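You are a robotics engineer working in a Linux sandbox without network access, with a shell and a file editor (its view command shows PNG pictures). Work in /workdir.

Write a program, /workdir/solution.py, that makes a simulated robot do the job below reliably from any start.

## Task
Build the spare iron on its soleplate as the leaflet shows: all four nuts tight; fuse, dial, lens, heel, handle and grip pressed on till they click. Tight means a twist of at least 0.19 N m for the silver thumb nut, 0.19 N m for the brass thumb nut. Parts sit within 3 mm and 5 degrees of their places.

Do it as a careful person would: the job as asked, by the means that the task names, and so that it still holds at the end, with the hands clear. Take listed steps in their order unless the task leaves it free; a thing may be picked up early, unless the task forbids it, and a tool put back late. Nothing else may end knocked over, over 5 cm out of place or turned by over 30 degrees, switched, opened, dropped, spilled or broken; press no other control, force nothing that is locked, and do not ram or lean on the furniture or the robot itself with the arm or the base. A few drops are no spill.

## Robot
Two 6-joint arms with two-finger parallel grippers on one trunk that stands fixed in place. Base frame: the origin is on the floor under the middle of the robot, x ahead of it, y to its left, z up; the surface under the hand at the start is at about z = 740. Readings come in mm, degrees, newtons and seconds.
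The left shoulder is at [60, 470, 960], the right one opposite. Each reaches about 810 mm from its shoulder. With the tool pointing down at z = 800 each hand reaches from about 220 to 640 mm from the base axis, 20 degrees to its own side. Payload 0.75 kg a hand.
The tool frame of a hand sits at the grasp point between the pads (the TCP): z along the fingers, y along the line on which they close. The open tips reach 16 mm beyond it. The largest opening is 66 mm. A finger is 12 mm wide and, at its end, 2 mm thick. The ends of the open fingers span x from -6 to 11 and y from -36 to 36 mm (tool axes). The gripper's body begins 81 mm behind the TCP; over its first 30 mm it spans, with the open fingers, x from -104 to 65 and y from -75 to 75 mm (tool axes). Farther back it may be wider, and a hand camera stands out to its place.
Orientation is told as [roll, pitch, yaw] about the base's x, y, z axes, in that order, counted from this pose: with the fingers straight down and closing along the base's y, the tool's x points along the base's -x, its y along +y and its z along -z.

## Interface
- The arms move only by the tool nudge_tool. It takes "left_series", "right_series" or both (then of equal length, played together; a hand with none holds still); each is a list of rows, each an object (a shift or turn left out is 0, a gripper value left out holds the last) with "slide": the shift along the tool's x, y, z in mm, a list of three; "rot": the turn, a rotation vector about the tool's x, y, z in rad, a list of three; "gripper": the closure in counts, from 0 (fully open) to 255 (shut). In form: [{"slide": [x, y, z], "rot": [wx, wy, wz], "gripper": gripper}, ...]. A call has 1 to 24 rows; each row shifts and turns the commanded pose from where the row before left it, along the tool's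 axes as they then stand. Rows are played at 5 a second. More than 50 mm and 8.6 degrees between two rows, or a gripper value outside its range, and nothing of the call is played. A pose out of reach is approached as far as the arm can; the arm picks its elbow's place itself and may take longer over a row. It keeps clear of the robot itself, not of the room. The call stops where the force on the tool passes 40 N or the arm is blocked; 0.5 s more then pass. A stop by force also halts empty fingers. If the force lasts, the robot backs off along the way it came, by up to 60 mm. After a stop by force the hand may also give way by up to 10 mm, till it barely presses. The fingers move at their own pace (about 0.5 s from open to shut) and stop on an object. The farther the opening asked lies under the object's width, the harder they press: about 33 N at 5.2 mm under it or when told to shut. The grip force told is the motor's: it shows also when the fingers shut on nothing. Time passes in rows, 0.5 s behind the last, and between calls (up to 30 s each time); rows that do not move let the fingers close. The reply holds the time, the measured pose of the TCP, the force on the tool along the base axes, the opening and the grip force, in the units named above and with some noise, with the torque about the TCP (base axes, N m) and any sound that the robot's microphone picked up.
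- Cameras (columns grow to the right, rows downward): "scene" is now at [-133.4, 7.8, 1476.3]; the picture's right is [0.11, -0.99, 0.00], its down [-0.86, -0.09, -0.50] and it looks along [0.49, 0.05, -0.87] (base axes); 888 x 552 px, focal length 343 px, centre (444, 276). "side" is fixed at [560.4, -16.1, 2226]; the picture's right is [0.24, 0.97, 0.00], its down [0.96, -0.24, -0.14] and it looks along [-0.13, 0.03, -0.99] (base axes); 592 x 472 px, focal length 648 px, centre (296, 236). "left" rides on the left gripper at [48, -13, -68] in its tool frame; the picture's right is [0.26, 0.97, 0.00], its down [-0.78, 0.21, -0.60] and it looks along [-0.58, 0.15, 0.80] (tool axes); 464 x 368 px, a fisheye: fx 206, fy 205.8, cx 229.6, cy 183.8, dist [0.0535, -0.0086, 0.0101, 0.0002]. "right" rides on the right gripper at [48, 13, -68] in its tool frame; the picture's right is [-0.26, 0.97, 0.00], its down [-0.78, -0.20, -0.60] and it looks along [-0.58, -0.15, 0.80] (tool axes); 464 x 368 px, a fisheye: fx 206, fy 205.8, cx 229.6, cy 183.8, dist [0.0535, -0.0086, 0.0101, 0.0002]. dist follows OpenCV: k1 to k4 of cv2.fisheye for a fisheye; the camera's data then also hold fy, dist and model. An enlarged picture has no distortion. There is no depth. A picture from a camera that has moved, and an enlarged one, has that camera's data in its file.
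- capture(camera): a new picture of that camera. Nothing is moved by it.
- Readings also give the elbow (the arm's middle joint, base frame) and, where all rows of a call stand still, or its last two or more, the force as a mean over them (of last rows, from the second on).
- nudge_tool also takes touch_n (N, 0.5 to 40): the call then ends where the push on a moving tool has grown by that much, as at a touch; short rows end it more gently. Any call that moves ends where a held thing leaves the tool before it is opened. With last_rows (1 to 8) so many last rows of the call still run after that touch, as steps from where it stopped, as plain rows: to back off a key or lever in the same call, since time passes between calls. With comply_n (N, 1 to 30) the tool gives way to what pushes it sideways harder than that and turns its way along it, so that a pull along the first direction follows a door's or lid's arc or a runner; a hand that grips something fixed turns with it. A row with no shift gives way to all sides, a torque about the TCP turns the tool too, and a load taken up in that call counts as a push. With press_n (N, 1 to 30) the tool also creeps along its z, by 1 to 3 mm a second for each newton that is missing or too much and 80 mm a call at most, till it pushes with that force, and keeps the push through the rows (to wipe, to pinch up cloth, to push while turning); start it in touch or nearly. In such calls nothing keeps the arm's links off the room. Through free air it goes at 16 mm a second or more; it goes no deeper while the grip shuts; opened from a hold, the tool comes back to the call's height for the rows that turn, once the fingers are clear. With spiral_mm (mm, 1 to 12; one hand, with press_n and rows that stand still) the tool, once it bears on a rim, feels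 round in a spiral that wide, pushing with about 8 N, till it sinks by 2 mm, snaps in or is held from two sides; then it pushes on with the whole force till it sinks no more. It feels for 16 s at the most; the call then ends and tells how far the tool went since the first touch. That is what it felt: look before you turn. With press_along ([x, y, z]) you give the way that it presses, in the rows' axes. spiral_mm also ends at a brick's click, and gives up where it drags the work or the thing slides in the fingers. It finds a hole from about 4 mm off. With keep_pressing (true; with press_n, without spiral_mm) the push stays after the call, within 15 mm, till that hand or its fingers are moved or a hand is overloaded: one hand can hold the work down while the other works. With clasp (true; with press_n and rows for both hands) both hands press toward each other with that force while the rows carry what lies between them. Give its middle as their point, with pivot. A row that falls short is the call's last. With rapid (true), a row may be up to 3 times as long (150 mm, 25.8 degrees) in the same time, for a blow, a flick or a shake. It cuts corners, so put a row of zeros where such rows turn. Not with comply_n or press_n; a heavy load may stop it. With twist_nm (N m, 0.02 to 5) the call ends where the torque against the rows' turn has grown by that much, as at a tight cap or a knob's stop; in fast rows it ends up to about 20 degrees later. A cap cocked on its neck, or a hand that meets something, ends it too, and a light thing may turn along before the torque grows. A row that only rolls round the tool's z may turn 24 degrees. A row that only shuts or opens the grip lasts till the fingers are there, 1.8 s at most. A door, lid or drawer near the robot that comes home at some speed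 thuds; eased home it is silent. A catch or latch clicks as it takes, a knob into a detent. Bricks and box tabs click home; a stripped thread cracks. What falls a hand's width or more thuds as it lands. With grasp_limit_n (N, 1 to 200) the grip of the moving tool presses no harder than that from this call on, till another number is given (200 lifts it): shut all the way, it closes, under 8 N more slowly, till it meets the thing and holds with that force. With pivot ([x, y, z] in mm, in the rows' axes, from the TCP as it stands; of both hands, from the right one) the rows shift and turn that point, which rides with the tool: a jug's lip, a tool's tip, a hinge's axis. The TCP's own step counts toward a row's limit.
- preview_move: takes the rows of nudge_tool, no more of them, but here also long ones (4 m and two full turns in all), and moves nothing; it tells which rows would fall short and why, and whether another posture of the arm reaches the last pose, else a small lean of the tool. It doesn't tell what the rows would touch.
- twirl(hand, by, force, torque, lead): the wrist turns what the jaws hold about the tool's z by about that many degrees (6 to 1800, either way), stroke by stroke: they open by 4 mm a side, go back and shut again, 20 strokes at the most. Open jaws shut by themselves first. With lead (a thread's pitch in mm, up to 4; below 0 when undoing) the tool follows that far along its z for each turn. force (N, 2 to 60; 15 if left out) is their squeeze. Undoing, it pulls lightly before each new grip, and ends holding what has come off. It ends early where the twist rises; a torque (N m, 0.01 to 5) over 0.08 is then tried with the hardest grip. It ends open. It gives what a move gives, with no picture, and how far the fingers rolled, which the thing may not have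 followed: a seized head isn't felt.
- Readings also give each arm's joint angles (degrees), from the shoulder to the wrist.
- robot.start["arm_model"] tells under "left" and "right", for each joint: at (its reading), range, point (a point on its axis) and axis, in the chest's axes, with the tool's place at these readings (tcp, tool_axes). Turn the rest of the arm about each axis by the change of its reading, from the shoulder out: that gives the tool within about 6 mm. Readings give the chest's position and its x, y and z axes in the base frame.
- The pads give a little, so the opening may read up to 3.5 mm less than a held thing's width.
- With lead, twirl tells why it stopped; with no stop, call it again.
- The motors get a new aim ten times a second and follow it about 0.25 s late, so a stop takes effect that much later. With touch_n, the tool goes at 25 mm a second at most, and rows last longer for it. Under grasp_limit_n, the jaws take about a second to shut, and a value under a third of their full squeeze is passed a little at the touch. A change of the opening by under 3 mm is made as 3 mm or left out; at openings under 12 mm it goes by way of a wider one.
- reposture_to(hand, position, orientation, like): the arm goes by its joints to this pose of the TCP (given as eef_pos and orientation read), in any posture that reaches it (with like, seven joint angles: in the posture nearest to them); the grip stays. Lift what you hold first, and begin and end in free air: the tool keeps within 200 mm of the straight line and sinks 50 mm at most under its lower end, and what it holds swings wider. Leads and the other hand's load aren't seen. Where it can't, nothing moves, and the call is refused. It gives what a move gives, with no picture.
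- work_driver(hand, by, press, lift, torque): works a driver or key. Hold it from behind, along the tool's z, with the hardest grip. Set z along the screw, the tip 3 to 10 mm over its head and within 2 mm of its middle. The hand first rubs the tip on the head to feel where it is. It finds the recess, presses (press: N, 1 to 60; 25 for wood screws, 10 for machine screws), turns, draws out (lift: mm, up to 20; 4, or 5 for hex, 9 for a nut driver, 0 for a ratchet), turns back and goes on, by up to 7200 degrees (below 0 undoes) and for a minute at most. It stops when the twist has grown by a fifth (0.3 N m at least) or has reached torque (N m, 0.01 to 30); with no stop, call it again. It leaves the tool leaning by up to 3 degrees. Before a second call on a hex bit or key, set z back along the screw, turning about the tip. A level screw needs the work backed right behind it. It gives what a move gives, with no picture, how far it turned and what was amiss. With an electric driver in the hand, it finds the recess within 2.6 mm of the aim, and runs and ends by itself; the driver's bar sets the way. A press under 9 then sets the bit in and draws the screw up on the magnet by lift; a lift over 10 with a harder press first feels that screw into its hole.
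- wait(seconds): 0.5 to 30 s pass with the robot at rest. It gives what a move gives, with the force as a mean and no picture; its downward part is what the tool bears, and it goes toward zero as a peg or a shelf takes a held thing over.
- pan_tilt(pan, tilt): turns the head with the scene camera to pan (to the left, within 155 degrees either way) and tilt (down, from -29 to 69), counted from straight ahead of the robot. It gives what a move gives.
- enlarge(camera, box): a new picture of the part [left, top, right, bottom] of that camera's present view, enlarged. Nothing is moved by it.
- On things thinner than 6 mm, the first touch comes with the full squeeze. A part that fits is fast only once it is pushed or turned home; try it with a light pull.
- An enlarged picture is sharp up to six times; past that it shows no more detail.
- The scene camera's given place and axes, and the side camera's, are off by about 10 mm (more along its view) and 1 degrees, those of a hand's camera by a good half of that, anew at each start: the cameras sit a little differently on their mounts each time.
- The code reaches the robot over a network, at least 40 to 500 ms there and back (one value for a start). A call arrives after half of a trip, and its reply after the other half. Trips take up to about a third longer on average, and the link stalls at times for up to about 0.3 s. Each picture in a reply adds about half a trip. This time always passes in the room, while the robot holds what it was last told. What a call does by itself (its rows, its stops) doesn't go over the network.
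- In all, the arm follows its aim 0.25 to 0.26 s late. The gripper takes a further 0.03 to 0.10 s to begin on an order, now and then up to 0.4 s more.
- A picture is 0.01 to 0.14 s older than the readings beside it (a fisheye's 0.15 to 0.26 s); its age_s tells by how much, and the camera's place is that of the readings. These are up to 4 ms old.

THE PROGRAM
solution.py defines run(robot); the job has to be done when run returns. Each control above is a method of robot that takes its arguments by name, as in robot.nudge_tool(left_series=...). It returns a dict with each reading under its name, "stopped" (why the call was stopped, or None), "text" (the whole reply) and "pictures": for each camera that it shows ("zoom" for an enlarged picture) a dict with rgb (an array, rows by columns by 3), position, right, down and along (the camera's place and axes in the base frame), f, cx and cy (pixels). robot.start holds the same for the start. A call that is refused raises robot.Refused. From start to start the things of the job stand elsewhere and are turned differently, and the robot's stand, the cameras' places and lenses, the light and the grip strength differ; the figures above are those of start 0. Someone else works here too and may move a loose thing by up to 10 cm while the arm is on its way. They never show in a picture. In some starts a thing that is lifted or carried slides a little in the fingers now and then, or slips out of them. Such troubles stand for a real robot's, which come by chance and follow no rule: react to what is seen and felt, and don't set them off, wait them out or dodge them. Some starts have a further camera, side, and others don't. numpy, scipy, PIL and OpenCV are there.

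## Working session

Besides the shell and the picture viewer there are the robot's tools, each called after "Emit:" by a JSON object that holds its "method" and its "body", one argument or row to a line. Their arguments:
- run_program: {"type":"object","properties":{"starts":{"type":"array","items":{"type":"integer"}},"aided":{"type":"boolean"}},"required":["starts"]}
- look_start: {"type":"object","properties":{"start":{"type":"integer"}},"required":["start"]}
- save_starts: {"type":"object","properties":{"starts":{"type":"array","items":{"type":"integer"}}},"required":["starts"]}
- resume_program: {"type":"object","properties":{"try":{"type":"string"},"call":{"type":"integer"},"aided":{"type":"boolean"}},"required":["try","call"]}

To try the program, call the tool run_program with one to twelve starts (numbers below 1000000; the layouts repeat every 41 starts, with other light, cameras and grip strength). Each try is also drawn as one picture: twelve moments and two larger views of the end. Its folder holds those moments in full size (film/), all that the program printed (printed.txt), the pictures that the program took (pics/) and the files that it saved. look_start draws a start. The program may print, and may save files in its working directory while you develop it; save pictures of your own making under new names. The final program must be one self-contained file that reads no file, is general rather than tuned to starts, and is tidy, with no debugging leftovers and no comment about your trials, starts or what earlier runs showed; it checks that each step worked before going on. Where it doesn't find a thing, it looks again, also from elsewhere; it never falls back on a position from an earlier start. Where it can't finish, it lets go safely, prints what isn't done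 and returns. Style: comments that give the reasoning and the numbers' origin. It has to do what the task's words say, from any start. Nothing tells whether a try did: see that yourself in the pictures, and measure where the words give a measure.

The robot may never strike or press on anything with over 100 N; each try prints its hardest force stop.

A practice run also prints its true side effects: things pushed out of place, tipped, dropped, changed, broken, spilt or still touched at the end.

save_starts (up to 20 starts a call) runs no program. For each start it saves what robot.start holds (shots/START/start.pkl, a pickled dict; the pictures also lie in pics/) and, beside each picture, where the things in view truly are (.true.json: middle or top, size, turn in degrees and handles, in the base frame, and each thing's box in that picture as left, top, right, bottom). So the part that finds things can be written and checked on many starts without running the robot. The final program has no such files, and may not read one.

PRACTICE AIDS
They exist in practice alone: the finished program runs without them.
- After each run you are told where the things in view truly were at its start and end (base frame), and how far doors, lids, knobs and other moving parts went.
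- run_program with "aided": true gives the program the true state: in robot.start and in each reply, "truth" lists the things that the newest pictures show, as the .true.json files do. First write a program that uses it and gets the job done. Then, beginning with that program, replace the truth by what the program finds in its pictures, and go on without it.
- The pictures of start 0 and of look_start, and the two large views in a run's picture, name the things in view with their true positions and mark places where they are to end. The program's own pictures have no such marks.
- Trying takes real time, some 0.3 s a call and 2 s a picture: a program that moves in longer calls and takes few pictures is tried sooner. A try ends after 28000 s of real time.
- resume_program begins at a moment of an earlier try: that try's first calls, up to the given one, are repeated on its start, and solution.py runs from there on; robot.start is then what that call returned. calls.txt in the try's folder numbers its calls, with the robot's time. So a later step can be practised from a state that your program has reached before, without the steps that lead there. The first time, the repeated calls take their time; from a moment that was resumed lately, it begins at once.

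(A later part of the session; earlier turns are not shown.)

```bash
cd /workdir && cat src/30_vision.py
```

```text
# ---------------------------------------------------------------------------------------------------------------------
# Fitting models to pictures
# ---------------------------------------------------------------------------------------------------------------------

def chroma(colours):
    """Red less green and blue less green as shares of the brightness. Shade changes them little."""
    return 3 * (colours[..., ::2] - colours[..., 1:2]) / (colours.sum(-1, keepdims=True) + 12)


def white_balance(rgb):
    """Gains that make the table, the wall and the leaflet grey: they fill most of any wide picture."""
    colours = rgb[::3, ::3, :3].reshape(-1, 3).astype(np.float32)
    colours = colours[(colours.min(1) > 70) & (colours.max(1) < 245)]
    tints, cast = chroma(colours), np.zeros(2)
    for width in (0.15, 0.08, 0.04, 0.03):
        weights = np.exp(-((tints - cast) ** 2).sum(1) / (2 * width ** 2)) + 1e-12
        cast = weights @ tints / weights.sum()
    return np.array([1 / (1 + cast[0]), 1, 1 / (1 + cast[1])], np.float32)


def likeness(colours, paint):
    """From 0 to 1, how well colours suit a paint. Shade deepens a tint by up to 60 %, a sheen pales it by a third."""
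    tint, own = chroma(colours), paint[..., :2]
    depth = np.clip((tint * own).sum(-1) / ((own * own).sum(-1) + 1e-9), 0.67, 1.6)
    level = colours.max(-1)
    off = ((tint - depth[..., None] * own) ** 2).sum(-1) / (paint[..., 2] + 2 / (level + 5)) ** 2
    off = off + (np.maximum(paint[..., 3] - level, 0) / 12) ** 2 + (np.maximum(level - paint[..., 4], 0) / 20) ** 2
    return 1 / (1 + (off / 2) ** 2)


class View:
    """A picture with its camera. The pose T (camera to world) starts as given and is corrected by what is seen."""

    def __init__(self, picture, gains=None):
        self.rgb = np.ascontiguousarray(picture["rgb"][..., :3])
        u, _, vt = np.linalg.svd(np.column_stack([picture["right"], picture["down"], picture["along"]]))
        self.T = pose(u @ vt, picture["position"])
        self.f = np.array([picture["f"], picture.get("fy", picture["f"])], float)
        self.centre = np.array([picture["cx"], picture["cy"]], float) - 0.5  # to the middles of pixels
        self.dist = picture["dist"] if picture.get("model") == "fisheye" else None
        self.size = np.array(self.rgb.shape[1::-1])
        self.gains = white_balance(self.rgb) if gains is None else gains
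        self.smooth = cv2.GaussianBlur(self.rgb * self.gains, (0, 0), 0.8)
        self.maps, self.novel = {}, None  # novel, if set, weighs each pixel's edges

    def pixels(self, P):
        """Pixels of points given in the camera's axes."""
        if self.dist is None:
            return P[..., :2] / np.maximum(P[..., 2:], 1e-3) * self.f + self.centre
        r = np.maximum(np.hypot(P[..., 0], P[..., 1]), 1e-9)
        a = np.arctan2(r, P[..., 2])
        k, s = self.dist, a * a
        bent = a * (1 + s * (k[0] + s * (k[1] + s * (k[2] + s * k[3]))))
        return P[..., :2] * (bent / r)[..., None] * self.f + self.centre

    def project(self, points):
        return self.pixels(apply(inv(self.T), points))

    def rays(self, pixels):
        """World directions through pixels."""
        p = (np.asarray(pixels, float) - self.centre) / self.f
        if self.dist is None:
            return unit(np.concatenate([p, np.ones_like(p[..., :1])], -1)) @ self.T[:3, :3].T
        r = np.maximum(np.linalg.norm(p, axis=-1, keepdims=True), 1e-9)
        a, k = r, self.dist
        for _ in range(8):
            s = a * a
            a = r / (1 + s * (k[0] + s * (k[1] + s * (k[2] + s * k[3]))))
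        return np.concatenate([p / r * np.sin(a), np.cos(a)], -1) @ self.T[:3, :3].T

    def on_level(self, pixels, z):
        """Where the rays through pixels meet the level z."""
        d = self.rays(pixels)
        return self.T[:3, 3] + d * ((z - self.T[2, 3]) / np.minimum(d[..., 2:], -1e-3))

    def inside(self, pixels, margin=3):
        ok = ((pixels > margin) & (pixels < self.size - 1 - margin)).all(-1)
        if self.dist is not None:  # the fisheye's picture ends in a circle
            ok &= np.linalg.norm(pixels - self.centre, axis=-1) < 232 - margin
        return ok

    def colours(self, pixels):
        p = np.asarray(pixels, np.float32)
        found = cv2.remap(self.smooth, p.reshape(len(p), -1, 2), None, cv2.INTER_LINEAR, borderMode=cv2.BORDER_REPLICATE)
        return found.reshape(*p.shape[:-1], 3)

    def edge_map(self, blur):
        """Thin edges as (cos, sin) of twice their direction, blurred. A model's outline that lies along an edge
        scores about 1 on it, and clutter scores 0 on average."""
        if blur not in self.maps:
            gx, gy = (cv2.Sobel(self.smooth, cv2.CV_32F, dx, 1 - dx, scale=0.125) for dx in (1, 0))
            c, s = (gx * gx - gy * gy).mean(2), 2 * (gx * gy).mean(2)
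            power = np.hypot(c, s) + 1e-6
            a = 0.5 * np.arctan2(s, c)
            y, x = np.indices(power.shape, np.float32)
            crest = np.ones(power.shape, bool)
            for way in (1, -1):
                crest &= power >= cv2.remap(power, x + way * np.cos(a), y + way * np.sin(a), cv2.INTER_LINEAR)
            strength = crest * edge_worth(np.sqrt(power), self.smooth.mean(2)) / power
            strength *= 1 if self.novel is None else self.novel
            self.maps[blur] = cv2.GaussianBlur(np.dstack([c * strength, s * strength]), (0, 0), blur) * (2.5 * blur)
        return self.maps[blur]


def edge_worth(slope, brightness):
    """0 for a slope within the grain (about 1 grey level a pixel), toward 1 for a clear edge."""
    excess = np.maximum(slope - 0.7, 0)
    return excess / (excess + 0.6 + 0.008 * brightness)


def hidden(P, triangles, slack):
    """Which of the points lie more than slack behind one of the triangles, all in the camera's axes."""
    a, b, c = triangles.transpose(1, 0, 2)
    normal = np.cross(b - a, c - a)
    level = (normal * a).sum(1)
    front = level < 0
    a, b, c, normal, level = a[front], b[front], c[front], normal[front], level[front]
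    distance = np.linalg.norm(P, axis=1)
    d = (P / distance[:, None]).astype(np.float32)
    within = d @ np.cross(a, b).T.astype(np.float32) <= 0
    within &= d @ np.cross(b, c).T.astype(np.float32) <= 0
    within &= d @ np.cross(c, a).T.astype(np.float32) <= 0
    i, j = np.nonzero(within)
    depth = level[j] / np.minimum((d[i] * normal[j]).sum(1), -1e-9)
    out = np.zeros(len(P), bool)
    out[i[depth < distance[i] - slack]] = True
    return out


def screened(view, P, screens):
    """Which of the points (camera's axes) are hidden by one of the screens, which are (shape, pose) pairs."""
    out = np.zeros(len(P), bool)
    d, to_camera = unit(P), inv(view.T)
    for screen, S in screens:
        D = to_camera @ S
        middle = apply(D, screen.middle)
        near = ~out & (np.linalg.norm(middle - d * np.maximum(d @ middle, 0)[:, None], axis=1) < screen.radius)
        if near.any():
            out[near] = hidden(P[near], apply(D, screen.triangles), 0.7)
    return out


class Edges:
    """Points spread over the edges that a view should show of a shape at pose T.

    X holds them in the shape's axes and p in pixels. The normals lie in the picture and point out of an outline.
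    """

    def __init__(self, view, shape, T, screens=(), count=300):
        self.view = view
        C = inv(view.T) @ T
        toward = unit(inv(C)[:3, 3] - shape.ends.mean(1))
        facing = np.einsum("ijk,ik->ij", shape.normals, toward)
        outline = facing[:, 0] * facing[:, 1] < 0
        chosen = np.nonzero(outline | shape.sharp & (facing.max(1) > 0))[0]
        ends = shape.ends[chosen]
        # Long edges are cut up, so that the spacing is even in the picture.
        pieces = np.ceil(np.linalg.norm(ends[:, 1] - ends[:, 0], axis=1) / 8 + 1e-6).astype(int)
        edge = np.repeat(np.arange(len(ends)), pieces)
        step = (ends[edge, 1] - ends[edge, 0]) / pieces[edge, None]
        first = ends[edge, 0] + step * (np.arange(len(edge)) - np.repeat(np.cumsum(pieces) - pieces, pieces))[:, None]
        A, B = apply(C, first), apply(C, first + step)
        a, b = view.pixels(A), view.pixels(B)
        length = np.linalg.norm(b - a, axis=1) * (view.inside(a) | view.inside(b)) * (np.minimum(A[:, 2], B[:, 2]) > 5)
        length = np.minimum(length, view.size.max())
        total = np.cumsum(length)
        n = int(min(count, length.sum() / 2))
        along = (np.arange(n) + 0.5) * length.sum() / max(n, 1)
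        k = np.searchsorted(total, along)
        X = first[k] + step[k] * (1 - (total[k] - along) / length[k])[:, None]
        P = apply(C, X)
        keep = view.inside(view.pixels(P))
        keep[keep] = ~screened(view, P[keep], [(shape, T), *screens])
        k, self.X = k[keep], X[keep]
        edge = chosen[edge[k]]
        self.outline, self.paints = outline[edge], shape.paints[edge]
        self.p = view.pixels(P[keep])
        tangents = unit(step[k])
        tangents[(np.cross(toward[edge], tangents) * shape.normals[edge].sum(1)).sum(1) < 0] *= -1
        t = unit(view.pixels(apply(C, self.X + 0.05 * tangents)) - self.p)
        self.normals = np.column_stack([t[:, 1], -t[:, 0]])

    def __len__(self):
        return len(self.X)

    def scan(self, reach):
        """Finds the picture's edges within reach pixels along each normal, and rates them."""
        s = np.arange(-reach - 3, reach + 4, dtype=np.float32)
        lines = self.p[:, None, :] + s[None, :, None] * self.normals[:, None, :]
        side = 1.5 * np.column_stack([-self.normals[:, 1], self.normals[:, 0]])[:, None, :]
        left, mid, right = (self.view.colours(lines + k * side) for k in (-1, 0, 1))
        profile = (left + mid + right) / 3
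        slope = np.sqrt((((profile[:, 3:-1] - profile[:, 1:-3]) / 2) ** 2).mean(2))
        crossing = np.sqrt((((right - left)[:, 3:-3] / 3) ** 2).mean(2))  # an edge that runs another way
        before, here, after = slope[:, :-2], slope[:, 1:-1], slope[:, 2:]
        crest = (here >= before) & (here > after) & (crossing < 0.6 * here + 0.3)
        self.offsets = s[3:-3] + 0.5 * (after - before) / np.maximum(2 * here - before - after, 1e-6) * crest
        # The camera's sharpening draws a faint second edge beside a strong one.
        strongest = cv2.dilate(np.ascontiguousarray(here, np.float32), np.ones((1, 7), np.uint8))
        worth = edge_worth(here, profile[:, 3:-3].mean(2)) * np.minimum(2 * here / (strongest + 1e-6), 1) ** 2
        # An outline has the shape's paint on its inner side, a crease on either.
        like = likeness(profile, self.paints[:, None, :].astype(np.float32))
        inner, outer = np.maximum(like[:, :-6], like[:, 1:-5]), np.maximum(like[:, 6:], like[:, 5:-1])
        suits = np.where(self.outline[:, None], inner, np.maximum(inner, outer))
        self.worth = crest * worth * (0.1 + 0.9 * suits)
        if self.view.novel is not None:
            self.worth *= cv2.remap(self.view.novel, lines[:, 3:-3].astype(np.float32), None, cv2.INTER_NEAREST)
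        return self

    def match(self, T, width):
        """With the shape moved to T, each point's offset to its likeliest edge, and the weight of that match."""
        moved = ((self.view.project(apply(T, self.X)) - self.p) * self.normals).sum(1)
        gaps = self.offsets - moved[:, None]
        weights = self.worth / (1 + (gaps / width) ** 2) ** 2
        rows, best = np.arange(len(self)), weights.argmax(1)
        return gaps[rows, best], weights[rows, best]

    def slopes(self, T, about, normals=None):
        """Pixels moved along the normals per mm of shift and per radian of turn about a point (world axes)."""
        W = apply(T, self.X)
        p = self.view.project(W + 0.01 * np.vstack([np.zeros(3), np.eye(3)])[:, None, :])
        g = ((p[1:] - p[0]) * (self.normals if normals is None else normals)).sum(2).T / 0.01
        return np.hstack([g, np.cross(W - about, g)])

    def best_shifts(self, reach, blur=1.5, stride=1, keep=1):
        """The shifts in the picture, up to reach pixels, that lay the points best on edges, as (score, shift)."""
        edges = self.view.edge_map(blur)[::stride, ::stride]
        r, n = int(reach / stride) + 1, self.normals
        twice = np.column_stack([n[:, 0] ** 2 - n[:, 1] ** 2, 2 * n[:, 0] * n[:, 1]]).astype(np.float32)
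        size = np.array(edges.shape[1::-1])
        cells = np.clip(np.round(self.p / stride).astype(int), 0, size - 1)
        low, high = cells.min(0), cells.max(0) + 1
        stencil = np.zeros((*(high - low)[::-1], 2), np.float32)
        np.add.at(stencil, (cells[:, 1] - low[1], cells[:, 0] - low[0]), twice)
        a, b = np.maximum(low - r, 0), np.minimum(high + r, size)
        area = cv2.copyMakeBorder(np.ascontiguousarray(edges[a[1]:b[1], a[0]:b[0]]), a[1] - low[1] + r,
                                  high[1] + r - b[1], a[0] - low[0] + r, high[0] + r - b[0], cv2.BORDER_CONSTANT)
        score = cv2.matchTemplate(area, stencil, cv2.TM_CCORR) / len(self)
        found = []
        for _ in range(keep):
            y, x = np.unravel_index(score.argmax(), score.shape)
            found.append((float(score[y, x]), np.array([x - r, y - r], float) * stride))
            cv2.circle(score, (int(x), int(y)), int(3 * blur / stride) + 2, -1.0, -1)
        return found


def nudged(T, step, about):
    return shift(step[:3]) @ turn(step[3:], about) @ T


def doubt(shifts, turns, axes=None):
    """The covariance of a pose from its spreads (mm, degrees) along and about the given axes, else the world's."""
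    spreads = np.concatenate([np.broadcast_to(shifts, 3), np.radians(np.broadcast_to(turns, 3))])
    A = np.kron(np.eye(2), np.eye(3) if axes is None else axes[:3, :3]) * spreads
    return A @ A.T


class Fit:
    """A fitted pose T, with the share of the model's edges that the picture bears out, the number of points looked at,
    the step from the prior pose and the information that the picture gave (shift of the shape's middle, turn)."""

    def __init__(self, T, support=0.0, count=0, step=np.zeros(6), information=np.zeros((6, 6)), surprise=0.0):
        self.T, self.support, self.count = T, support, count
        self.step, self.information, self.surprise = step, information, surprise
        # Each point that is borne out speaks for the pose, each one that is not against it.
        self.merit = (support - 0.2) * min(count, 400) ** 0.5 - 0.04 * surprise


def fit(views, shape, T, covariance, screens=(), reaches=(8, 4, 3), count=300, prior=None):
    """Moves a shape till its edges lie on those of the pictures. The covariance (about the shape's middle) says how
    far it is likely to be from the prior pose, which is the first guess unless given."""
    prior = T if prior is None else prior
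    stiffness = np.linalg.inv(covariance)

    def off_prior():
        return np.concatenate([apply(T, shape.middle) - apply(prior, shape.middle), vector_of(T @ inv(prior))])

    for reach in reaches:
        looks = [edges.scan(reach) for edges in (Edges(view, shape, T, screens, count) for view in views) if len(edges)]
        if not looks:
            return Fit(T)
        slopes = [edges.slopes(T, apply(T, shape.middle)) for edges in looks]
        for width in np.geomspace(reach * 0.8, max(reach * 0.3, 1.0), 4):
            H, b = np.zeros((6, 6)), np.zeros(6)
            for edges, J in zip(looks, slopes):
                gap, weight = edges.match(T, width)
                weight = weight * 0.25 / max(width / 2, 1) ** 2  # neighbours share their errors: four count as one
                H += J.T @ (J * weight[:, None])
                b += J.T @ (gap * weight)
            T = nudged(T, np.linalg.solve(H + stiffness, b - stiffness @ off_prior()), apply(T, shape.middle))
    weights = np.concatenate([edges.match(T, 2.5)[1] for edges in looks])
    step = off_prior()
    return Fit(T, float(weights.mean()), len(weights), step, H, float(step @ stiffness @ step))


def locate(views, shape, T, covariance, screens=(), tries=6, enough=0.55, count=300):
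    """Like fit, for a pose too uncertain to be fitted at once: the outline is first slid over the first picture, from
    the prior pose and then from poses drawn from its covariance, till one fit is good enough."""
    view, middle, draws = views[0], apply(T, shape.middle), np.random.default_rng(0)
    best = fit(views, shape, T, covariance, screens, count=count)
    for attempt in range(tries):
        if best.support >= enough and best.surprise < 20:
            break
        guess = nudged(T, draws.multivariate_normal(np.zeros(6), covariance), middle) if attempt else T
        edges = Edges(view, shape, guess, screens, count)
        if len(edges) < 12:
            continue
        about = apply(guess, shape.middle)
        J = np.array([edges.slopes(guess, about, axis).mean(0) for axis in np.eye(2)])
        spread = J @ covariance @ J.T
        reach = min(3.5 * math.sqrt(np.trace(spread)) + 3, 160)
        for _, slid in edges.best_shifts(reach, *((3.0, 2) if reach > 30 else (1.5, 1)), keep=2):
            start = nudged(guess, covariance @ J.T @ np.linalg.solve(spread + 0.01 * np.eye(2), slid), about)
            found = fit(views, shape, start, covariance, screens, (12, 7, 4, 3), count, prior=T)
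            best = max(best, found, key=lambda candidate: candidate.merit)
    return best
```

```bash
cd /workdir && cat src/40_arm.py
```

```text
# ---------------------------------------------------------------------------------------------------------------------
# The arms. All poses here are true poses in the bench's axes; joint angles are those that the motors read.
# ---------------------------------------------------------------------------------------------------------------------

# Links, from robot.start["arm_model"]: the upper arm is cranked, 300 mm along and 60 mm across.
UPPER_ARM, CRANK, FOREARM, HAND = math.hypot(300, 60), math.atan2(60, 300), 300.0, 199.8
DOWN = np.diag([-1.0, 1.0, -1.0])  # the tool's axes at roll, pitch and yaw 0
# Kept inside the real ranges by the friction band, and away from a straight elbow (11) and a straight wrist (0).
JOINT_RANGE = np.radians([[-120, 120], [-80, 64], [32, 155], [-130, 130], [10, 118], [-171, 171]])
STIFFNESS = np.array([150, 500, 400, 150, 115, 30]) * 1e3  # N mm per radian, from pressing on the table


def spin(axis, angles):
    """Rotation matrices about y (1) or z (2) for an array of angles."""
    R = np.zeros((*np.shape(angles), 3, 3))
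    i, j = (axis + 1) % 3, (axis + 2) % 3
    R[..., axis, axis] = 1
    R[..., i, i] = R[..., j, j] = np.cos(angles)
    R[..., j, i] = np.sin(angles)
    R[..., i, j] = -R[..., j, i]
    return R


def forward(q):
    """The tool's pose from the shoulder, for one set of joint angles or an array of them."""
    q = np.moveaxis(np.asarray(q), -1, 0)
    waist = spin(2, q[0])
    forearm = waist @ spin(1, q[1] + q[2])
    T = np.zeros((*q.shape[1:], 4, 4))
    T[..., :3, :3] = forearm @ spin(2, q[3]) @ spin(1, q[4]) @ spin(2, q[5])
    T[..., :3, 3] = UPPER_ARM * (waist @ spin(1, q[1] + CRANK))[..., 2] + FOREARM * forearm[..., 2] + HAND * T[..., :3, 2]
    T[..., 3, 3] = 1
    return T


def inverse(T):
    """The joint angles (elbow up, wrist bent down) for poses from the shoulder. Beyond reach the elbow is straight."""
    x, y, z = np.moveaxis(T[..., :3, 3] - HAND * T[..., :3, 2], -1, 0)
    bend = np.arccos(np.clip((x * x + y * y + z * z - UPPER_ARM ** 2 - FOREARM ** 2) / (2 * UPPER_ARM * FOREARM), -1, 1))
    waist, elbow = np.arctan2(y, x), bend + CRANK
    shoulder = np.arctan2(np.hypot(x, y), z) - np.arctan2(FOREARM * np.sin(bend), UPPER_ARM + FOREARM * np.cos(bend)) - CRANK
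    M = np.swapaxes(spin(2, waist) @ spin(1, shoulder + elbow), -1, -2) @ T[..., :3, :3]
    return np.stack([waist, shoulder, elbow, np.arctan2(M[..., 1, 2], M[..., 0, 2]),
                     np.arccos(np.clip(M[..., 2, 2], -1, 1)), np.arctan2(M[..., 2, 1], -M[..., 2, 0])], -1)


def joint_room(q):
    """How far (radians) the joint nearest to the end of its range is from it; negative beyond it."""
    return np.minimum(q - JOINT_RANGE[:, 0], JOINT_RANGE[:, 1] - q).min(-1)


def wrist_radius(q):
    return UPPER_ARM * np.sin(q[..., 1] + CRANK) + FOREARM * np.sin(q[..., 1] + q[..., 2])


def eased(length):
    """Fractions of a way that is so many full rows long: it starts within two rows and stops within three."""
    for n in itertools.count(1):
        k = np.arange(n)
        steps = np.minimum(1, np.minimum((k + 1) / 2, (n - k) / 3))
        if steps.sum() >= length:
            return np.cumsum(steps) / steps.sum()


class Trouble(Exception):
    """A step did not go as planned."""


class Arm:
    """One arm with its hand camera.

    The readings are some degrees off the true pose. A Kalman filter learns why from every picture of the bench. Its
    state is the offset of each joint, the part of that which changes with posture, the sag of three joints, and small
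    errors in the places of the shoulder and of the tool.
    """
    OFFSETS, LOCAL, SAG, SHOULDER, TOOL = slice(0, 6), slice(6, 12), slice(12, 15), slice(15, 21), slice(21, 27)
    LOCAL_SPREAD = np.radians([0.08, 0.1, 0.1, 0.2, 0.2, 0.2])

    def __init__(self, robot, side):
        self.robot, self.side = robot, side
        self.way = 1 if side == "left" else -1
        self.shoulder = shift(60, 470 * self.way, 960)
        self.base = shift(0, 0, -TABLE_Z)  # the robot's base in the bench's axes, once the bench is found
        self.state = np.zeros(27)
        self.covariance = np.diag(np.square([*np.radians([1, 1.3, 1.3, 2.3, 2, 2.3]), *self.LOCAL_SPREAD,
                                             *np.radians([0.7, 0.7, 0.7]), 16, 16, 2, *np.radians([0.15, 0.15, 1]),
                                             0.5, 0.5, 0.5, *np.radians([0.3, 0.3, 0.3])]))
        self.read(robot.start)
        self.aim, self.last_seen = self.q.copy(), self.q.copy()
        self.moving = np.ones(6)  # the way each joint was last driven
        self.adrift = False  # whether the robot has changed the commanded pose by itself
        self.sounds = ""
        self.told_mount = self.mount = self.wide = self.bench = None

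    # Where the tool is --------------------------------------------------------------------------------------------

    def read(self, reply):
        told = pose(Rotation.from_euler("xyz", reply[self.side + "_orientation"], degrees=True).as_matrix() @ DOWN,
                    reply[self.side + "_eef_pos"])
        self.q = inverse(inv(self.shoulder) @ told)
        self.width = reply[self.side + "_width"]
        self.force = self.base[:3, :3] @ reply[self.side + "_force"]
        self.torque = self.base[:3, :3] @ reply[self.side + "_torque"]
        self.reply = reply

    def heard(self, word):
        """Whether a sound has been told of since the last time of asking."""
        sounds, self.sounds = self.sounds, ""
        return word in sounds

    def nearness(self, q):
        """How much of the posture's own error, as last seen, still holds at q."""
        return np.exp(-np.linalg.norm((q - self.last_seen) * [1, 1, 1, 0.5, 0.5, 0.3], axis=-1, keepdims=True) / 0.35)

    def joint_errors(self, q, state):
        errors = state[self.OFFSETS] + self.nearness(q) * state[self.LOCAL]
        pitch = q[..., 1] + q[..., 2]
        errors[..., [1, 2, 4]] += state[self.SAG] * np.stack([wrist_radius(q) / 500 - 1, np.sin(pitch) - 1,
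                                                              np.sin(pitch + q[..., 4])], -1)
        return errors

    def tool(self, q=None, state=None):
        q, state = self.q if q is None else q, self.state if state is None else state
        return (from_six(state[self.SHOULDER]) @ self.base @ self.shoulder @ forward(q + self.joint_errors(q, state))
                @ from_six(state[self.TOOL]))

    def joints(self, T):
        """The joint angles that put the tool at T (one pose or an array of them)."""
        true = inverse(inv(from_six(self.state[self.SHOULDER]) @ self.base @ self.shoulder) @ T
                       @ inv(from_six(self.state[self.TOOL])))
        return true - self.joint_errors(true - self.joint_errors(true, self.state), self.state)

    def sensitivity(self, point):
        """How the hand's true pose (shift at a point, turn) changes with each number of the filter's state."""
        back = inv(self.tool())
        moves = [shift(-point) @ self.tool(state=self.state + 1e-5 * e) @ back @ shift(point) for e in np.eye(27)]
        return np.array([six(move) for move in moves]).T / 1e-5

    def uncertainty(self, point):
        """The covariance of the hand's true pose, about a point."""
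        keep = np.ones(27)
        keep[self.LOCAL] = near = self.nearness(self.q)[0]
        self.state, self.last_seen = self.state * keep, self.q.copy()
        self.covariance = self.covariance * np.outer(keep, keep)
        self.covariance[self.LOCAL, self.LOCAL] += np.diag(self.LOCAL_SPREAD ** 2) * max(1 - near ** 2, 0.01)
        J = self.sensitivity(point)
        return J @ self.covariance @ J.T

    def learn(self, found):
        """Takes in a fit of the bench. It seemed displaced by as much as the hand truly is the other way."""
        J = self.sensitivity(self.bench.middle)
        prior = np.linalg.inv(J @ self.covariance @ J.T)
        gain = self.covariance @ J.T @ prior
        self.state = self.state - gain @ found.step
        self.covariance = self.covariance - gain @ (np.linalg.inv(prior) - np.linalg.inv(prior + found.information)) @ gain.T

    # Looking ------------------------------------------------------------------------------------------------------

    def find_mount(self):
        """Finds where the camera truly sits, from the open fingers in its picture. They need a pale background."""
        self.read(self.robot.wait(seconds=0.5))
        view = View(self.robot.capture(camera=self.side)["pictures"][self.side])
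        view.T = self.told_mount = inv(self.shoulder @ forward(self.q)) @ view.T
        found = locate([view], fingers(self.width), np.eye(4), doubt(4.5, 0.5), tries=12, enough=0.52, count=500)
        self.mount, self.wide = inv(found.T) @ view.T, view
        return found.support > 0.42

    def take(self, picture):
        """A view from a picture of this hand's camera, whose told place also gives the newest joint angles."""
        view = View(picture, self.wide.gains)
        self.q = inverse(inv(self.shoulder) @ view.T @ inv(self.told_mount))
        view.q, view.T = self.q, self.tool() @ self.mount
        return view

    def look(self):
        return self.take(self.robot.capture(camera=self.side)["pictures"][self.side])

    def zoom(self, points, margin=10):
        """An enlarged view of points, at 5.5 pixels to the mm at most: finer than that, knurls hide the outlines."""
        self.wide.T = self.tool() @ self.mount
        p = np.clip(self.wide.project(points), 0, self.wide.size)
        least = self.wide.size[0] * self.wide.f[0] / 5.5 / np.linalg.norm(np.mean(points, 0) - self.wide.T[:3, 3])
        side = float(np.clip(max(np.ptp(p, axis=0).max() + 2 * margin, least), 78, 300))
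        low = np.clip((p.min(0) + p.max(0) - side) / 2, 0, self.wide.size - side)
        reply = self.robot.enlarge(camera=self.side, box=[int(b) for b in (*low, *(low + side))])
        return self.take(reply["pictures"]["zoom"])

    def blinds(self):
        """The fingers, as a screen for this hand's pictures."""
        return fingers(self.width), self.tool()

    def sight_bench(self, views, screens, tries=6):
        """Fits the bench to the views and, if they bear it out, corrects the filter and the views' poses by it."""
        covariance = self.uncertainty(self.bench.middle)
        for view in views:
            view.T = self.tool(view.q) @ self.mount
        found = locate(views, self.bench, np.eye(4), covariance, [self.blinds(), *screens], tries, count=500)
        good = found.support > 0.42 and found.count > 60 and found.surprise < 40
        if good:
            self.learn(found)
            for view in views:
                view.T = self.tool(view.q) @ self.mount
        return good

    # Moving -------------------------------------------------------------------------------------------------------

    @staticmethod
    def lag(q, moving=0):
        """How far the command must lead each joint: gravity's sag, and friction the way the joint is moving.
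        Both grow at the shoulder with the arm's reach. Measured by moving each joint to and fro."""
        reach = wrist_radius(q)
        sag = np.radians([0, -0.2 - 0.0025 * reach, -0.35, 0, -0.05, 0])
        return sag + moving * np.radians([0.14, 0.42 + 0.0014 * reach, 0.35, 0.17, 0.25, 0.17])

    def give(self, q, point, force):
        """How far the command must lead the joints for the tool to push at a point with a force."""
        reached = apply(self.tool(q), point)
        J = np.array([apply(self.tool(q + 1e-5 * e), point) - reached for e in np.eye(6)]) / 1e-5
        return J @ force / STIFFNESS

    def play(self, aims, opening=None, **options):
        """Commands the joint angles, a set per row. Returns why the robot stopped, or None."""
        rows, here, longest = [], forward(self.aim), 3 if options.get("rapid") else 1
        for there in forward(np.array(aims)):
            move = inv(here) @ there
            pieces = math.ceil(max(np.linalg.norm(move[:3, 3]) / 49, np.linalg.norm(vector_of(move)) / rad(8.5), 1e-9) / longest)
            stages = [blend(here, there, k / pieces) for k in range(pieces + 1)]
            for step in (six(inv(a) @ b) for a, b in zip(stages, stages[1:])):
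                rows.append({"slide": step[:3].round(4).tolist(), "rot": step[3:].round(7).tolist()})
            here = there
        if opening is not None:
            rows[0]["gripper"] = int(round(255 * (1 - min(opening, OPEN) / OPEN)))
        self.aim = np.array(aims[-1])
        for first in range(0, len(rows), 24):
            self.read(self.robot.nudge_tool(**{self.side + "_series": rows[first:first + 24]}, **options))
            self.sounds += self.reply["text"]
            if self.reply["stopped"]:
                stopped, self.aim = self.reply["stopped"], self.q.copy()
                self.regain_command()
                return stopped
        return None

    def place_by_joints(self, aim, **like):
        """An absolute move, after which the commanded pose is known exactly. The rows only ever shift it."""
        T = self.shoulder @ forward(aim)
        angles = Rotation.from_matrix(T[:3, :3] @ DOWN).as_euler("xyz", degrees=True)
        self.read(self.robot.reposture_to(hand=self.side, position=T[:3, 3].tolist(), orientation=angles.tolist(), **like))
        self.aim, self.adrift = aim, False

    def start_up(self):
        """Parks beside the robot, out of the head camera's view of the bench."""
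        self.parked = inverse(inv(self.shoulder) @ pose(DOWN, (230, 520 * self.way, 1050)))
        self.place_by_joints(self.parked)

    def regain_command(self):
        """A stop leaves the commanded pose some mm from the reading. A move to where the tool is sets it anew."""
        try:
            self.place_by_joints(self.q + self.lag(self.q), like=self.reply[self.side + "_joint angles"])
        except self.robot.Refused:
            self.adrift = True

    def follow(self, path, opening=None, push=0, **options):
        """Follows a path of joint angles, leading them by their lag. A new opening is made before the move."""
        if joint_room(np.array(path)).min() < rad(-5):
            raise Trouble("a move would leave the arm's reach")
        aims, previous = [] if opening is None else [self.aim], self.q
        for q in path:
            self.moving = np.where(abs(q - previous) > rad(0.004), np.sign(q - previous), self.moving)
            aims.append(q + self.lag(q, self.moving) + (self.give(q, TIP, -push * UP) if push else 0))
            previous = q
        return self.play(aims, opening, **options)

    def timed(self, waypoints, speed, pace=7.3):
        """Rows along waypoints in joint space, at a speed in mm a second and a pace in degrees a row."""
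        waypoints = np.array(waypoints)
        poses = forward(waypoints)
        turns = Rotation.from_matrix(np.swapaxes(poses[:-1, :3, :3], 1, 2) @ poses[1:, :3, :3]).magnitude()
        lengths = np.maximum(np.linalg.norm(np.diff(poses[:, :3, 3], axis=0), axis=1) / (speed / 5),
                             np.maximum(turns, abs(np.diff(waypoints, axis=0)).max(1) * 0.7) / rad(pace))
        along = np.concatenate([[0], np.cumsum(lengths + 1e-9)])
        return np.column_stack([np.interp(eased(along[-1]) * along[-1], along, joint) for joint in waypoints.T])

    def line(self, T, speed=100, **options):
        """Goes straight to a pose."""
        here = self.tool()
        return self.follow(self.timed(self.joints(np.array([blend(here, T, t) for t in np.linspace(0, 1, 9)])), speed), **options)

    def rise(self, height, speed=80):
        return self.line(shift(0, 0, height) @ self.tool(), speed)

    def step(self, T, push=0.0, point=TIP):
        """One row toward a pose close by, pushing down at a point of the tool with so many newtons."""
        q = self.joints(T)
        q = q + (self.give(q, point, -push * UP) if push else 0)
        self.moving = np.clip((q - self.q) / rad(0.06), -1, 1)
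        return self.play([q + self.lag(q, self.moving)])

    def offset(self, T, point=TIP):
        """How far a point of the tool is from where it would be at pose T."""
        return apply(self.tool(), point) - apply(T, point)

    def settle(self, T, point=TIP, within=0.7, rounds=4):
        """Trims the pose sideways. Each small move lands within about 0.8 mm, so it may take a few."""
        for _ in range(rounds):
            off = self.offset(T, point)
            if np.hypot(*off[:2]) < within and abs(off[2]) < 2.5:
                break
            self.step(T)

    def lower(self, T, point=TIP, end=0.0, stride=3.0, push=0.0, search=()):
        """Lets the tool down in strides till it is at the height end above pose T, and returns the height reached.

        Friction in the joints drowns the force reading, so a touch shows only as strides that make no headway. The
        tool then pushes, and slides to each of the sideways shifts in search, till it sinks again or all are tried.
        """
        lowest = height = self.offset(T, point)[2]
        stalls, side = 0, np.zeros(2)
        while height > end + 0.8 and stalls < 2 + (len(search) + 1 if push else 0):
            if stalls < 2:
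                stopped = self.step(shift(*side, max(lowest - stride, end) - 1.5 * stalls) @ T)
            else:
                side = side if stalls == 2 else search[stalls - 3]
                stopped = self.step(shift(*side, min(height, lowest + 1) - 1) @ T, push, point)
            height = self.offset(T, point)[2]
            if stopped:
                break
            stalls = 0 if height < lowest - (0.6 if stalls < 2 else 1.5) else stalls + 1
            lowest = min(lowest, height) if stalls < 3 else lowest
        return height

    def relax(self):
        """Commands the pose that the tool has, so that it neither pushes nor creeps."""
        self.play([self.q + self.lag(self.q)])

    def grip(self, opening, **options):
        """Opens or shuts the fingers with the arm relaxed."""
        return self.play([self.q + self.lag(self.q)] * 2, opening, **options)


def pointing(at, heading, lean, roll=0.0):
    """A tool pose whose fingertips are at a point, leaning toward a heading. At roll 0 the camera is underneath."""
    return shift(at) @ rot_z(heading) @ rot_y(-lean) @ pose(DOWN) @ rot_z(roll) @ shift(-TIP)


# ---------------------------------------------------------------------------------------------------------------------
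# The head camera
# ---------------------------------------------------------------------------------------------------------------------

def top_view(view, xs, ys, z):
    """The colours that a view shows on a level grid (rows along y), and where it shows any."""
    X, Y = np.meshgrid(xs, ys)
    p = view.project(np.dstack([X, Y, np.full_like(X, z)]))
    return view.colours(p), view.inside(p, 1)


class Head:
    def __init__(self, robot):
        self.robot = robot
        self.wide = self.base = None

    def find_bench(self):
        """Finds the bench, and so the robot's base in the bench's axes. Other head angles are tried if need be."""
        for pan, tilt in ((0, 50), (0, 42), (12, 52), (-12, 52), (0, 60)):
            self.robot.pan_tilt(pan=pan, tilt=tilt)
            view = self.wide = View(self.robot.capture(camera="scene")["pictures"]["scene"])
            guess = self.rough_bench(view)
            found = locate([view], BENCH, guess, doubt(12, (1, 1, 2.5)), tries=6, enough=0.6, count=600)
            if found.support > 0.4 and found.count > 300:
                # The table is level and its height known; the rest of the fit's pose is the camera's error.
                level = shift(*found.T[:2, 3], TABLE_Z) @ rot_z(math.atan2(found.T[1, 0], found.T[0, 0]))
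                view.T, self.base = inv(found.T) @ view.T, inv(level)
                return
        raise Trouble("the jig and its boards are not in sight")

    @staticmethod
    def rough_bench(view, cell=6):
        """Slides and turns the pattern of two wooden boards with the slate jig between them over the table."""
        xs, ys = np.arange(-300, 1300, cell, float), np.arange(-900, 900, cell, float)
        colours, seen = top_view(view, xs, ys, TABLE_Z + BOARD_TOP)
        picture = ((likeness(colours, np.array(WOOD)) - likeness(colours, np.array(SLATE))) * seen).astype(np.float32)
        half = 85
        X, Y = np.meshgrid(*[np.arange(-half, half + 1) * cell] * 2)
        best = (-np.inf,)
        for yaw in np.radians(np.arange(-180, 180, 3)):
            x, y = X * math.cos(yaw) + Y * math.sin(yaw), Y * math.cos(yaw) - X * math.sin(yaw)
            beyond = np.maximum(abs(abs(x) - 305) - 150, abs(y + 20) - 165)  # distance outside the nearer board
            pattern = (beyond < 0) * 1.0 - (beyond > 0) * (beyond < 30) - (abs(x) < 128) * (abs(y) < 80) * 1.5
            scores = cv2.matchTemplate(picture, pattern.astype(np.float32), cv2.TM_CCORR)
            row, column = np.unravel_index(scores.argmax(), scores.shape)
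            best = max(best, (scores[row, column], xs[column + half], ys[row + half], yaw))
        return shift(best[1], best[2], TABLE_Z) @ rot_z(best[3])

    def enlarge(self, middle, width):
        """An enlarged view, so many pixels of the wide one across, about one of its pixels."""
        size = np.minimum(self.wide.size * width / self.wide.size[0], self.wide.size)
        low = np.clip(middle - size / 2, 0, self.wide.size - size)
        reply = self.robot.enlarge(camera="scene", box=[int(b) for b in (*low, *(low + size))])
        view = View(reply["pictures"]["zoom"], self.wide.gains)
        view.T = self.wide.T
        return view

    def zoom(self, points, margin=8):
        p = self.wide.project(points)
        extent = (np.ptp(p, axis=0) + 2 * margin) / self.wide.size
        return self.enlarge((p.min(0) + p.max(0)) / 2, self.wide.size[0] * max(*extent, 1 / 6))
```

```bash
cd /workdir && cat src/50_room.py src/55_grasps.py
```

```text
# ---------------------------------------------------------------------------------------------------------------------
# Keeping clear of things
# ---------------------------------------------------------------------------------------------------------------------

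def near_and_far(shape):
    """A finger's points: close-set near its tip, sparse behind."""
    near, far = shape.cloud(2.0), shape.cloud(7.0)
    return near[near[:, 2] > -10], far[far[:, 2] <= -10]


FINGER_POINTS = [near_and_far(shape) for shape in FINGERS]
# The rail, the camera, the housing opposite it, the motor and the wrist, from the task's figures and from pictures.
BODY_POINTS = np.vstack([shape.cloud(14.0) for shape in (
    box(-19, 19, -75, 75, -99, -72), box(35, 66, -28, 28, -92, -58), box(-104, -45, -23, 23, -135, -83),
    box(-45, 35, -30, 30, -140, -95), box(-38, 38, -35, 35, -235, -140))])


class Room:
    """A map of how high things stand on the table, in cells of 1 mm."""
    LOW, SIZE = np.array([-720, -330]), np.array([1440, 820])

    def __init__(self, items, ground=None):
        if ground is None:
            self.heights = np.full(self.SIZE, -1, np.float32)  # no place to put things, beyond the table's edges
            (left, right), (front, back) = self.cells(np.reshape(TABLE, (2, 2)).T)
            self.heights[left:right, front:back] = 0
        else:
            self.heights = ground.heights.copy()
        for shape, T in items:
            points = apply(T, shape.cloud(1.5 if shape.radius < 150 else 4.0))
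            cells = np.array(self.cells(points))
            low, high = cells.min(1), cells.max(1) + 1
            layer = np.full(high - low + 8, -1, np.float32)
            np.maximum.at(layer, tuple(cells - low[:, None] + 4), points[:, 2])
            layer = cv2.morphologyEx(layer, cv2.MORPH_CLOSE, np.ones((3, 3) if shape.radius < 150 else (7, 7), np.uint8))
            area = self.heights[low[0]:high[0], low[1]:high[1]]
            np.maximum(area, layer[4:-4, 4:-4], out=area)
        self.grown, self.shrunk = {}, {}

    def cells(self, points):
        return tuple(np.clip(np.rint(points[..., k] - self.LOW[k]).astype(np.intp), 0, self.SIZE[k] - 1) for k in (0, 1))

    def top(self, points, margin):
        """The greatest height within so many mm of each point."""
        if margin not in self.grown:
            form = cv2.MORPH_ELLIPSE if margin < 7 else cv2.MORPH_RECT
            self.grown[margin] = cv2.dilate(self.heights, cv2.getStructuringElement(form, (2 * margin + 1,) * 2))
        return self.grown[margin][self.cells(points)]

    def bottom(self, points, margin):
        """The least height within so many mm of each point."""
        if margin not in self.shrunk:
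            self.shrunk[margin] = cv2.erode(self.heights, np.ones((2 * margin + 1,) * 2, np.uint8))
        return self.shrunk[margin][self.cells(points)]

    def gap(self, poses, points, margin):
        """For each pose, how far the lowest of the points stays above whatever is within the margin of it."""
        W = np.swapaxes(poses[..., :3, :3].astype(np.float32) @ points.T.astype(np.float32), -1, -2) + poses[..., None, :3, 3]
        return (W[..., 2] - self.top(W, margin)).min(-1)

    def hand_gap(self, poses, width, margin=2):
        """The same for the hand. Parts behind the fingertips are less well known and get more room."""
        gaps = [self.gap(poses, BODY_POINTS, max(margin, 8)) - 5]
        for (near, far), way in zip(FINGER_POINTS, (1, -1)):
            out = np.array([0, way * width / 2, 0])
            gaps += [self.gap(poses, near + out, margin), self.gap(poses, far + out, max(margin, 3)) - 2]
        return np.min(gaps, 0)


def raised(arm, q, level):
    """The joint angles with the fingertips lifted to a level by the shoulder, an arc that is always within reach."""
    q = q.copy()
    for _ in range(3):
        rise = max(level - apply(arm.tool(q), TIP)[2], 0) / max(wrist_radius(q), 250)
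        q[[1, 4]] += -rise, rise * math.cos(q[3])
        q = np.clip(q, *JOINT_RANGE.T)
    return q


def travel(arm, goal, room, load=None, opening=None, speed=230):
    """Goes by the joints to the goal's angles, as low as is safe. load holds a carried thing's points (tool's axes)."""
    best = (-np.inf,)
    for level in (0, 80, 110, 140, 180, 230, 290):
        waypoints = [arm.q, raised(arm, arm.q, level), raised(arm, goal, level), goal]
        poses = arm.tool(arm.timed(waypoints, 60))
        gaps = room.hand_gap(poses, OPEN if load is None else arm.width, 8)
        if load is not None:
            gaps = np.minimum(gaps, room.gap(poses, load, 8))
        # Near its ends the way may come as close to things as the ends themselves do.
        tips = poses[:, :3, 3]
        wanted = np.minimum.reduce([gaps[end] + 0.4 * np.linalg.norm(tips - tips[end], axis=1) for end in (0, -1)]).clip(max=25)
        spare = (gaps - wanted).min()
        if spare > best[0] + 1:
            best = spare, waypoints
        if spare > -1:
            break
    stopped = arm.follow(arm.timed(best[1], speed), opening)
    if stopped:
        raise Trouble(f"the arm was stopped on its way ({stopped})")
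    if arm.adrift or abs(arm.q - goal).max() > rad(1.8):
        arm.regain_command()
        arm.follow(arm.timed([arm.q, goal], 60))


def stances(arm, point, distance, leans=(0, 15, 30, 42), above=rad(12)):
    """Tool poses from which the camera sees a point at a distance, just past the fingertips, and their joint angles."""
    sight = apply(arm.mount @ rot_x(above), (0, 0, distance))
    poses = np.array([pointing((0, 0, 0), rad(heading), rad(lean), rad(roll)) for lean in leans
                      for heading in range(0, 360, 15) for roll in ((0, 90, 180, 270) if lean else (0,))])
    poses[:, :3, 3] = point - poses[:, :3, :3] @ sight
    q = arm.joints(poses)
    within = joint_room(q) > 0
    return poses[within], q[within]


# ---------------------------------------------------------------------------------------------------------------------
# How parts are held, and by which arm. The jig lies at the limit of the arms' reach, so the hands have to lean, and
# a part that no single hold takes from where it lies to where it belongs is set down and taken anew on the way.
# ---------------------------------------------------------------------------------------------------------------------

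HOVER = 45.0  # how far above a part the hand looks at it
PLAY = 8.0  # the fingers pass a part at least this much wider than it


class Grasp:
    """A tool pose in a part's axes, the part's width there, a cost, and how much higher it may be taken if need be."""

    def __init__(self, T, width, cost, slack):
        self.T, self.width, self.cost, self.slack = T, width, cost, slack


def pinches(at, width, floor, heading=0, cost=0.0, slack=3.0, depth=4.0, leans=(0, 10, 20, 27, 34, 41, 48)):
    """Grasps about a point that lean either way along a heading (degrees) and close across it. The fingertips go past
    the point by depth, or till their lower corner (5 mm from their middle) is at the floor."""
    grasps = []
    for lean in sorted({way * rad(lean) for lean in leans for way in (1, -1)}):
        past = min(depth, (at[2] - floor - 5 * abs(math.sin(lean))) / math.cos(lean))
        grasps += [Grasp(pointing(at, rad(heading), lean, roll) @ shift(0, 0, past), width, cost, slack) for roll in (0, math.pi)]
    return grasps


def plate_pinches(floor, slack):
    """A plate's sides are parallel behind its middle (x = -10), and taper ahead of it."""
    return [grasp for x, width, cost in ((-12, 55.8, 0), (-28, 56.5, 0.3), (-45, 56.4, 1.2), (3, 54, 0.8))
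            for grasp in pinches((x, 0, 3), width, floor, cost=cost, slack=slack, depth=7)]


def wall_pinches():
    """The skirt is too wide for the hand, and is taken by its wall: at either side, or at the rear."""
    sides = [grasp for x, y, slope, cost in ((-20, 48.3, -3.5, 0), (-50, 49.1, 0.5, 0.3), (10, 44.3, -12, 0.3), (-75, 48, 4, 1))
             for way in (1, -1) for grasp in pinches((x, way * y, 17), 5.2, 9, way * slope, cost, depth=8)]
    return sides + pinches((-98.2, 0, 17), 5.2, 9, 90, 1.5, depth=8)


class Kind:
    """A kind of part. Its twins are the turns that leave it the same, its doubles those that leave its outline much
    the same, and its rests are the ways it can lie."""

    def __init__(self, name, grasps, turns=1, either_end=False, rests=(), doubles=()):
        self.name, self.shape, self.grasps, self.round = name, SHAPES[name], grasps, turns > 2
        self.spots = [(np.array([x, y, z]), UP if z else -UP, r) for x, y, z, r in SPOTS.get(name, ())]
        self.doubles = [turn(np.radians(double), self.shape.middle) for double in doubles]
        ends = [np.eye(4)] + [turn((0, math.pi, 0), self.shape.middle)] * either_end
        self.twins = np.array([rot_z(2 * math.pi * k / turns) @ end for k in range(turns) for end in ends])
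        self.rests = [shift(0, 0, -apply(R, self.shape.points)[:, 2].min()) @ R for R in (np.eye(4), *rests)]


def on_side(axis, degrees=90):
    return turn(rad(degrees) * np.eye(3)[axis])


# A fallen heel leans on its lug, 57 degrees from upright, or lies on its back; it can't stand.
HEEL_GRASPS = (pinches((-1, 0, 5), 36, 1.2, leans=(0, 8, 16, 24, 32, 40, 48))
               + pinches((-23.3, 0, 38), 6.6, 25, 90, 1.5, depth=8)
               + pinches((-23.3, 0, 26), 49.7, 0, 0, 2.5, depth=5, leans=range(0, 110, 12)))
KINDS = {kind.name: kind for kind in (
    # The thin plates lie on rails, which lets the fingertips reach below them.
    Kind("element", plate_pinches(-2.5, 3.4)),
    Kind("insulator", plate_pinches(-2.5, 3.4)),
    Kind("pressure plate", plate_pinches(1.0, 3.0)),
    Kind("silver nut", pinches((0, 0, 5.5), 24.7, 1.5), 24, True, [on_side(1)]),
    Kind("terminal block", pinches((0, 0, 7), 48, 2, cost=0.2) + pinches((0, 0, 9), 18, 6, 90, 0.4, 2.0),
         rests=[on_side(1), on_side(1, -90), on_side(0), on_side(0, -90)]),
    # The thermostat's lowest 5.6 mm go into its pocket.
    Kind("thermostat", pinches((0, 0, 11.5), 31.8, 7, slack=2.0) + pinches((0, 0, 11.5), 25.6, 7, 90, slack=2.0), 2,
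         rests=[on_side(1), on_side(0)]),
    Kind("spacer", pinches((0, 0, 8.5), 16, 3, depth=2.5), 24, True, [on_side(1)]),
    Kind("fuse", pinches((0, 0, 7), 23.7, 2, depth=2) + pinches((0, 0, 7), 13.7, 2, 90, depth=2), 2,
         rests=[on_side(1), on_side(0), on_side(1, 180)], doubles=[(0, angle, 0) for angle in (0, 90, 180, 270)]),
    Kind("skirt", wall_pinches()),
    Kind("hood", [grasp for x, width, cost in ((-22, 51.3, 0), (-45, 52, 0.6), (-5, 50.2, 0.4))
                  for grasp in pinches((x, 0, 22), width, 15, cost=cost, depth=6)]),
    Kind("brass nut", pinches((0, 0, 5.5), 24.7, 1.5), 24, True, [on_side(1)]),
    Kind("heel", HEEL_GRASPS, rests=[on_side(1, 56.9), on_side(1, -90)]),
    Kind("lens", pinches((0, 0, 5.5), 14, 1.2, slack=2.0, depth=1.5), 24, rests=[on_side(1), on_side(1, 180)],
         doubles=[(0, 0, 0), (0, 180, 0)]),
    Kind("dial", [grasp for heading in range(0, 180, 15) for grasp in pinches((0, 0, 6), 39.4, 1.5, heading)],
         doubles=[(0, 0, angle) for angle in range(0, 360, 4)]),
    Kind("handle", [grasp for x, width, cost in ((-12, 31.3, 0), (-27, 31, 0.3)) for grasp in pinches(
        (x, 0, 46.4), width, 38, cost=cost, depth=7)]),
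    Kind("grip", [grasp for x, width, cost in ((-23, 31, 0), (-45, 33.5, 0.8), (0, 32.3, 0.8)) for grasp in pinches(
        (x, 0, 4), width, -1.0, cost=cost, slack=2.0, depth=6)]))}
del KINDS["heel"].rests[0]


def strain(arm, poses, above):
    """A cost for holding the tool at poses, and a height above them: for leaning, and for joints near their limits."""
    room = np.minimum(joint_room(arm.joints(poses)), joint_room(arm.joints(shift(0, 0, above) @ poses)))
    lean = np.arccos(np.clip(-poses[..., 2, 2], -1, 1))
    cost = 0.6 * (lean / rad(45)) ** 2 + 1.5 * np.maximum(1 - room / rad(15), 0) ** 2
    return np.where((room > rad(1.5)) & (lean < rad(62)), cost, np.inf)


def needed_rise(room, poses, width):
    """How much higher than the poses the hand has to stay, with its fingers opened round a part of that width."""
    return np.maximum(0.5 - room.hand_gap(poses, min(width + PLAY, OPEN)), 0)


class Station:
    """A pose at which a part is taken or left, with the cost of doing so for each arm, grasp and twin."""

    def __init__(self, kind, T, arms, above, drop=None):
        self.kind, self.T, self.drop, self.checked = kind, T, drop, False
        self.poses = (T @ kind.twins)[None] @ np.array([grasp.T for grasp in kind.grasps])[:, None]
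        self.costs, self.rises = np.full((len(arms), *self.poses.shape[:2]), np.inf), np.zeros(self.poses.shape[:2])
        upright = -self.poses[..., 2, 2] > 0.45
        for costs, arm in zip(self.costs, arms):
            costs[upright] = strain(arm, self.poses[upright], above)

    def check(self, room):
        """Rules out what collides. A part may be taken higher by its grasp's slack, and let go of higher by drop."""
        self.checked = True
        for index, grasp in enumerate(self.kind.grasps):
            tried = np.isfinite(self.costs[:, index]).any(0)
            if tried.any():
                rises = self.rises[index, tried] = needed_rise(room, self.poses[index, tried], grasp.width)
                allowed = grasp.slack if self.drop is None else self.drop
                self.costs[:, index, tried] += np.where(rises <= allowed, 0.15 * rises, np.inf)
        return self


# Places to set a part down, in zones: before the jig, where both arms reach, and on either board.
ZONES = ([[(x + dx, y) for y in (-160, -185, -130) for dx in (0, -25, 25)] for x in (0, -75, 75)]
         + [[(way * x, y) for x in xs for y in (-110, -60, -10, -140, 40)] for way in (1, -1) for xs in ((230, 270), (340, 390, 520))])


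def resting_places(kind, room):
    """Poses on free, flat ground: for each rest, heading and zone the first that is."""
    for rest in kind.rests:
        spread = kind.round and abs(rest[2, 2]) > 0.99
        for heading in np.radians([0] if spread else range(0, 360 // (2 if len(kind.twins) == 2 and rest[2, 2] > 0.99 else 1), 20)):
            lying = rot_z(heading) @ rest
            footprint = apply(lying, kind.shape.cloud(6.0)) - apply(lying, kind.shape.middle)
            for zone in ZONES:
                for x, y in zone:
                    points = footprint + (x, y, 0)
                    level = room.top(points, 12).max()
                    if level < 9 and room.bottom(points, 12).min() > level - 0.5:
                        yield shift(*((x, y) - apply(lying, kind.shape.middle)[:2]), level) @ lying
                        break


class Route:
    """The first leg of a part's way: the arm, its grasp, the tool's pose to take it, and the part's next pose."""

    def __init__(self, cost, arm, grasp, start, target):
        twin = start.costs[arm, grasp].argmin()
        self.cost, self.arm, self.grasp, self.target = cost, arm, start.kind.grasps[grasp], target
        self.twin = start.kind.twins[twin]


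def plan(kind, T, home, arms, room, above, drop):
    """The cheapest way from pose T to home, over up to three stops. None if there is none."""
    start, goal = Station(kind, T, arms, HOVER).check(room), Station(kind, home, arms, above, drop).check(room)
    holding = np.array([grasp.cost for grasp in kind.grasps])
    first, last = start.costs.min(2) + holding, goal.costs.min(2)
    stop_cost = 3.0  # every regrasp takes time and can fail

    def best(onward):
        return np.unravel_index((first + onward).argmin(), first.shape)

    if not np.isfinite(first).any() or not np.isfinite(last).any():
        return None
    if (first + last).min() < first.min() + last.min() + stop_cost:
        return Route((first + last).min(), *best(last), start, None)
    stops = [Station(kind, S, arms, HOVER) for S in resting_places(kind, room)]
    costs = np.array([stop.costs.min(2) for stop in stops]).reshape(-1, *first.shape)
    while True:
        # onward[arm, grasp] is the cost of the rest of the way while holding the part so; via is the next stop.
        onward, via, takes = last, np.full(first.shape, -1), None
        for _ in range(3 if stops else 0):
            taking = (costs + holding + onward).reshape(len(stops), -1)
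            takes, through = taking.argmin(1), costs + taking.min(1)[:, None, None] + stop_cost
            via, onward = np.where(through.min(0) < onward, through.argmin(0), via), np.minimum(onward, through.min(0))
        if not np.isfinite((first + onward).min()):
            return None
        hold, way = best(onward), []
        while via[hold] >= 0 and len(way) < 4:
            way.append(via[hold])
            hold = np.unravel_index(takes[way[-1]], first.shape)
        # Collisions take long to check, so only stops that would be used are checked.
        unchecked = [k for k in way if not stops[k].checked]
        if not unchecked:
            return Route((first + onward).min(), *best(onward), start, stops[way[0]].T if way else None)
        for k in unchecked:
            costs[k] = stops[k].check(room).costs.min(2)
```

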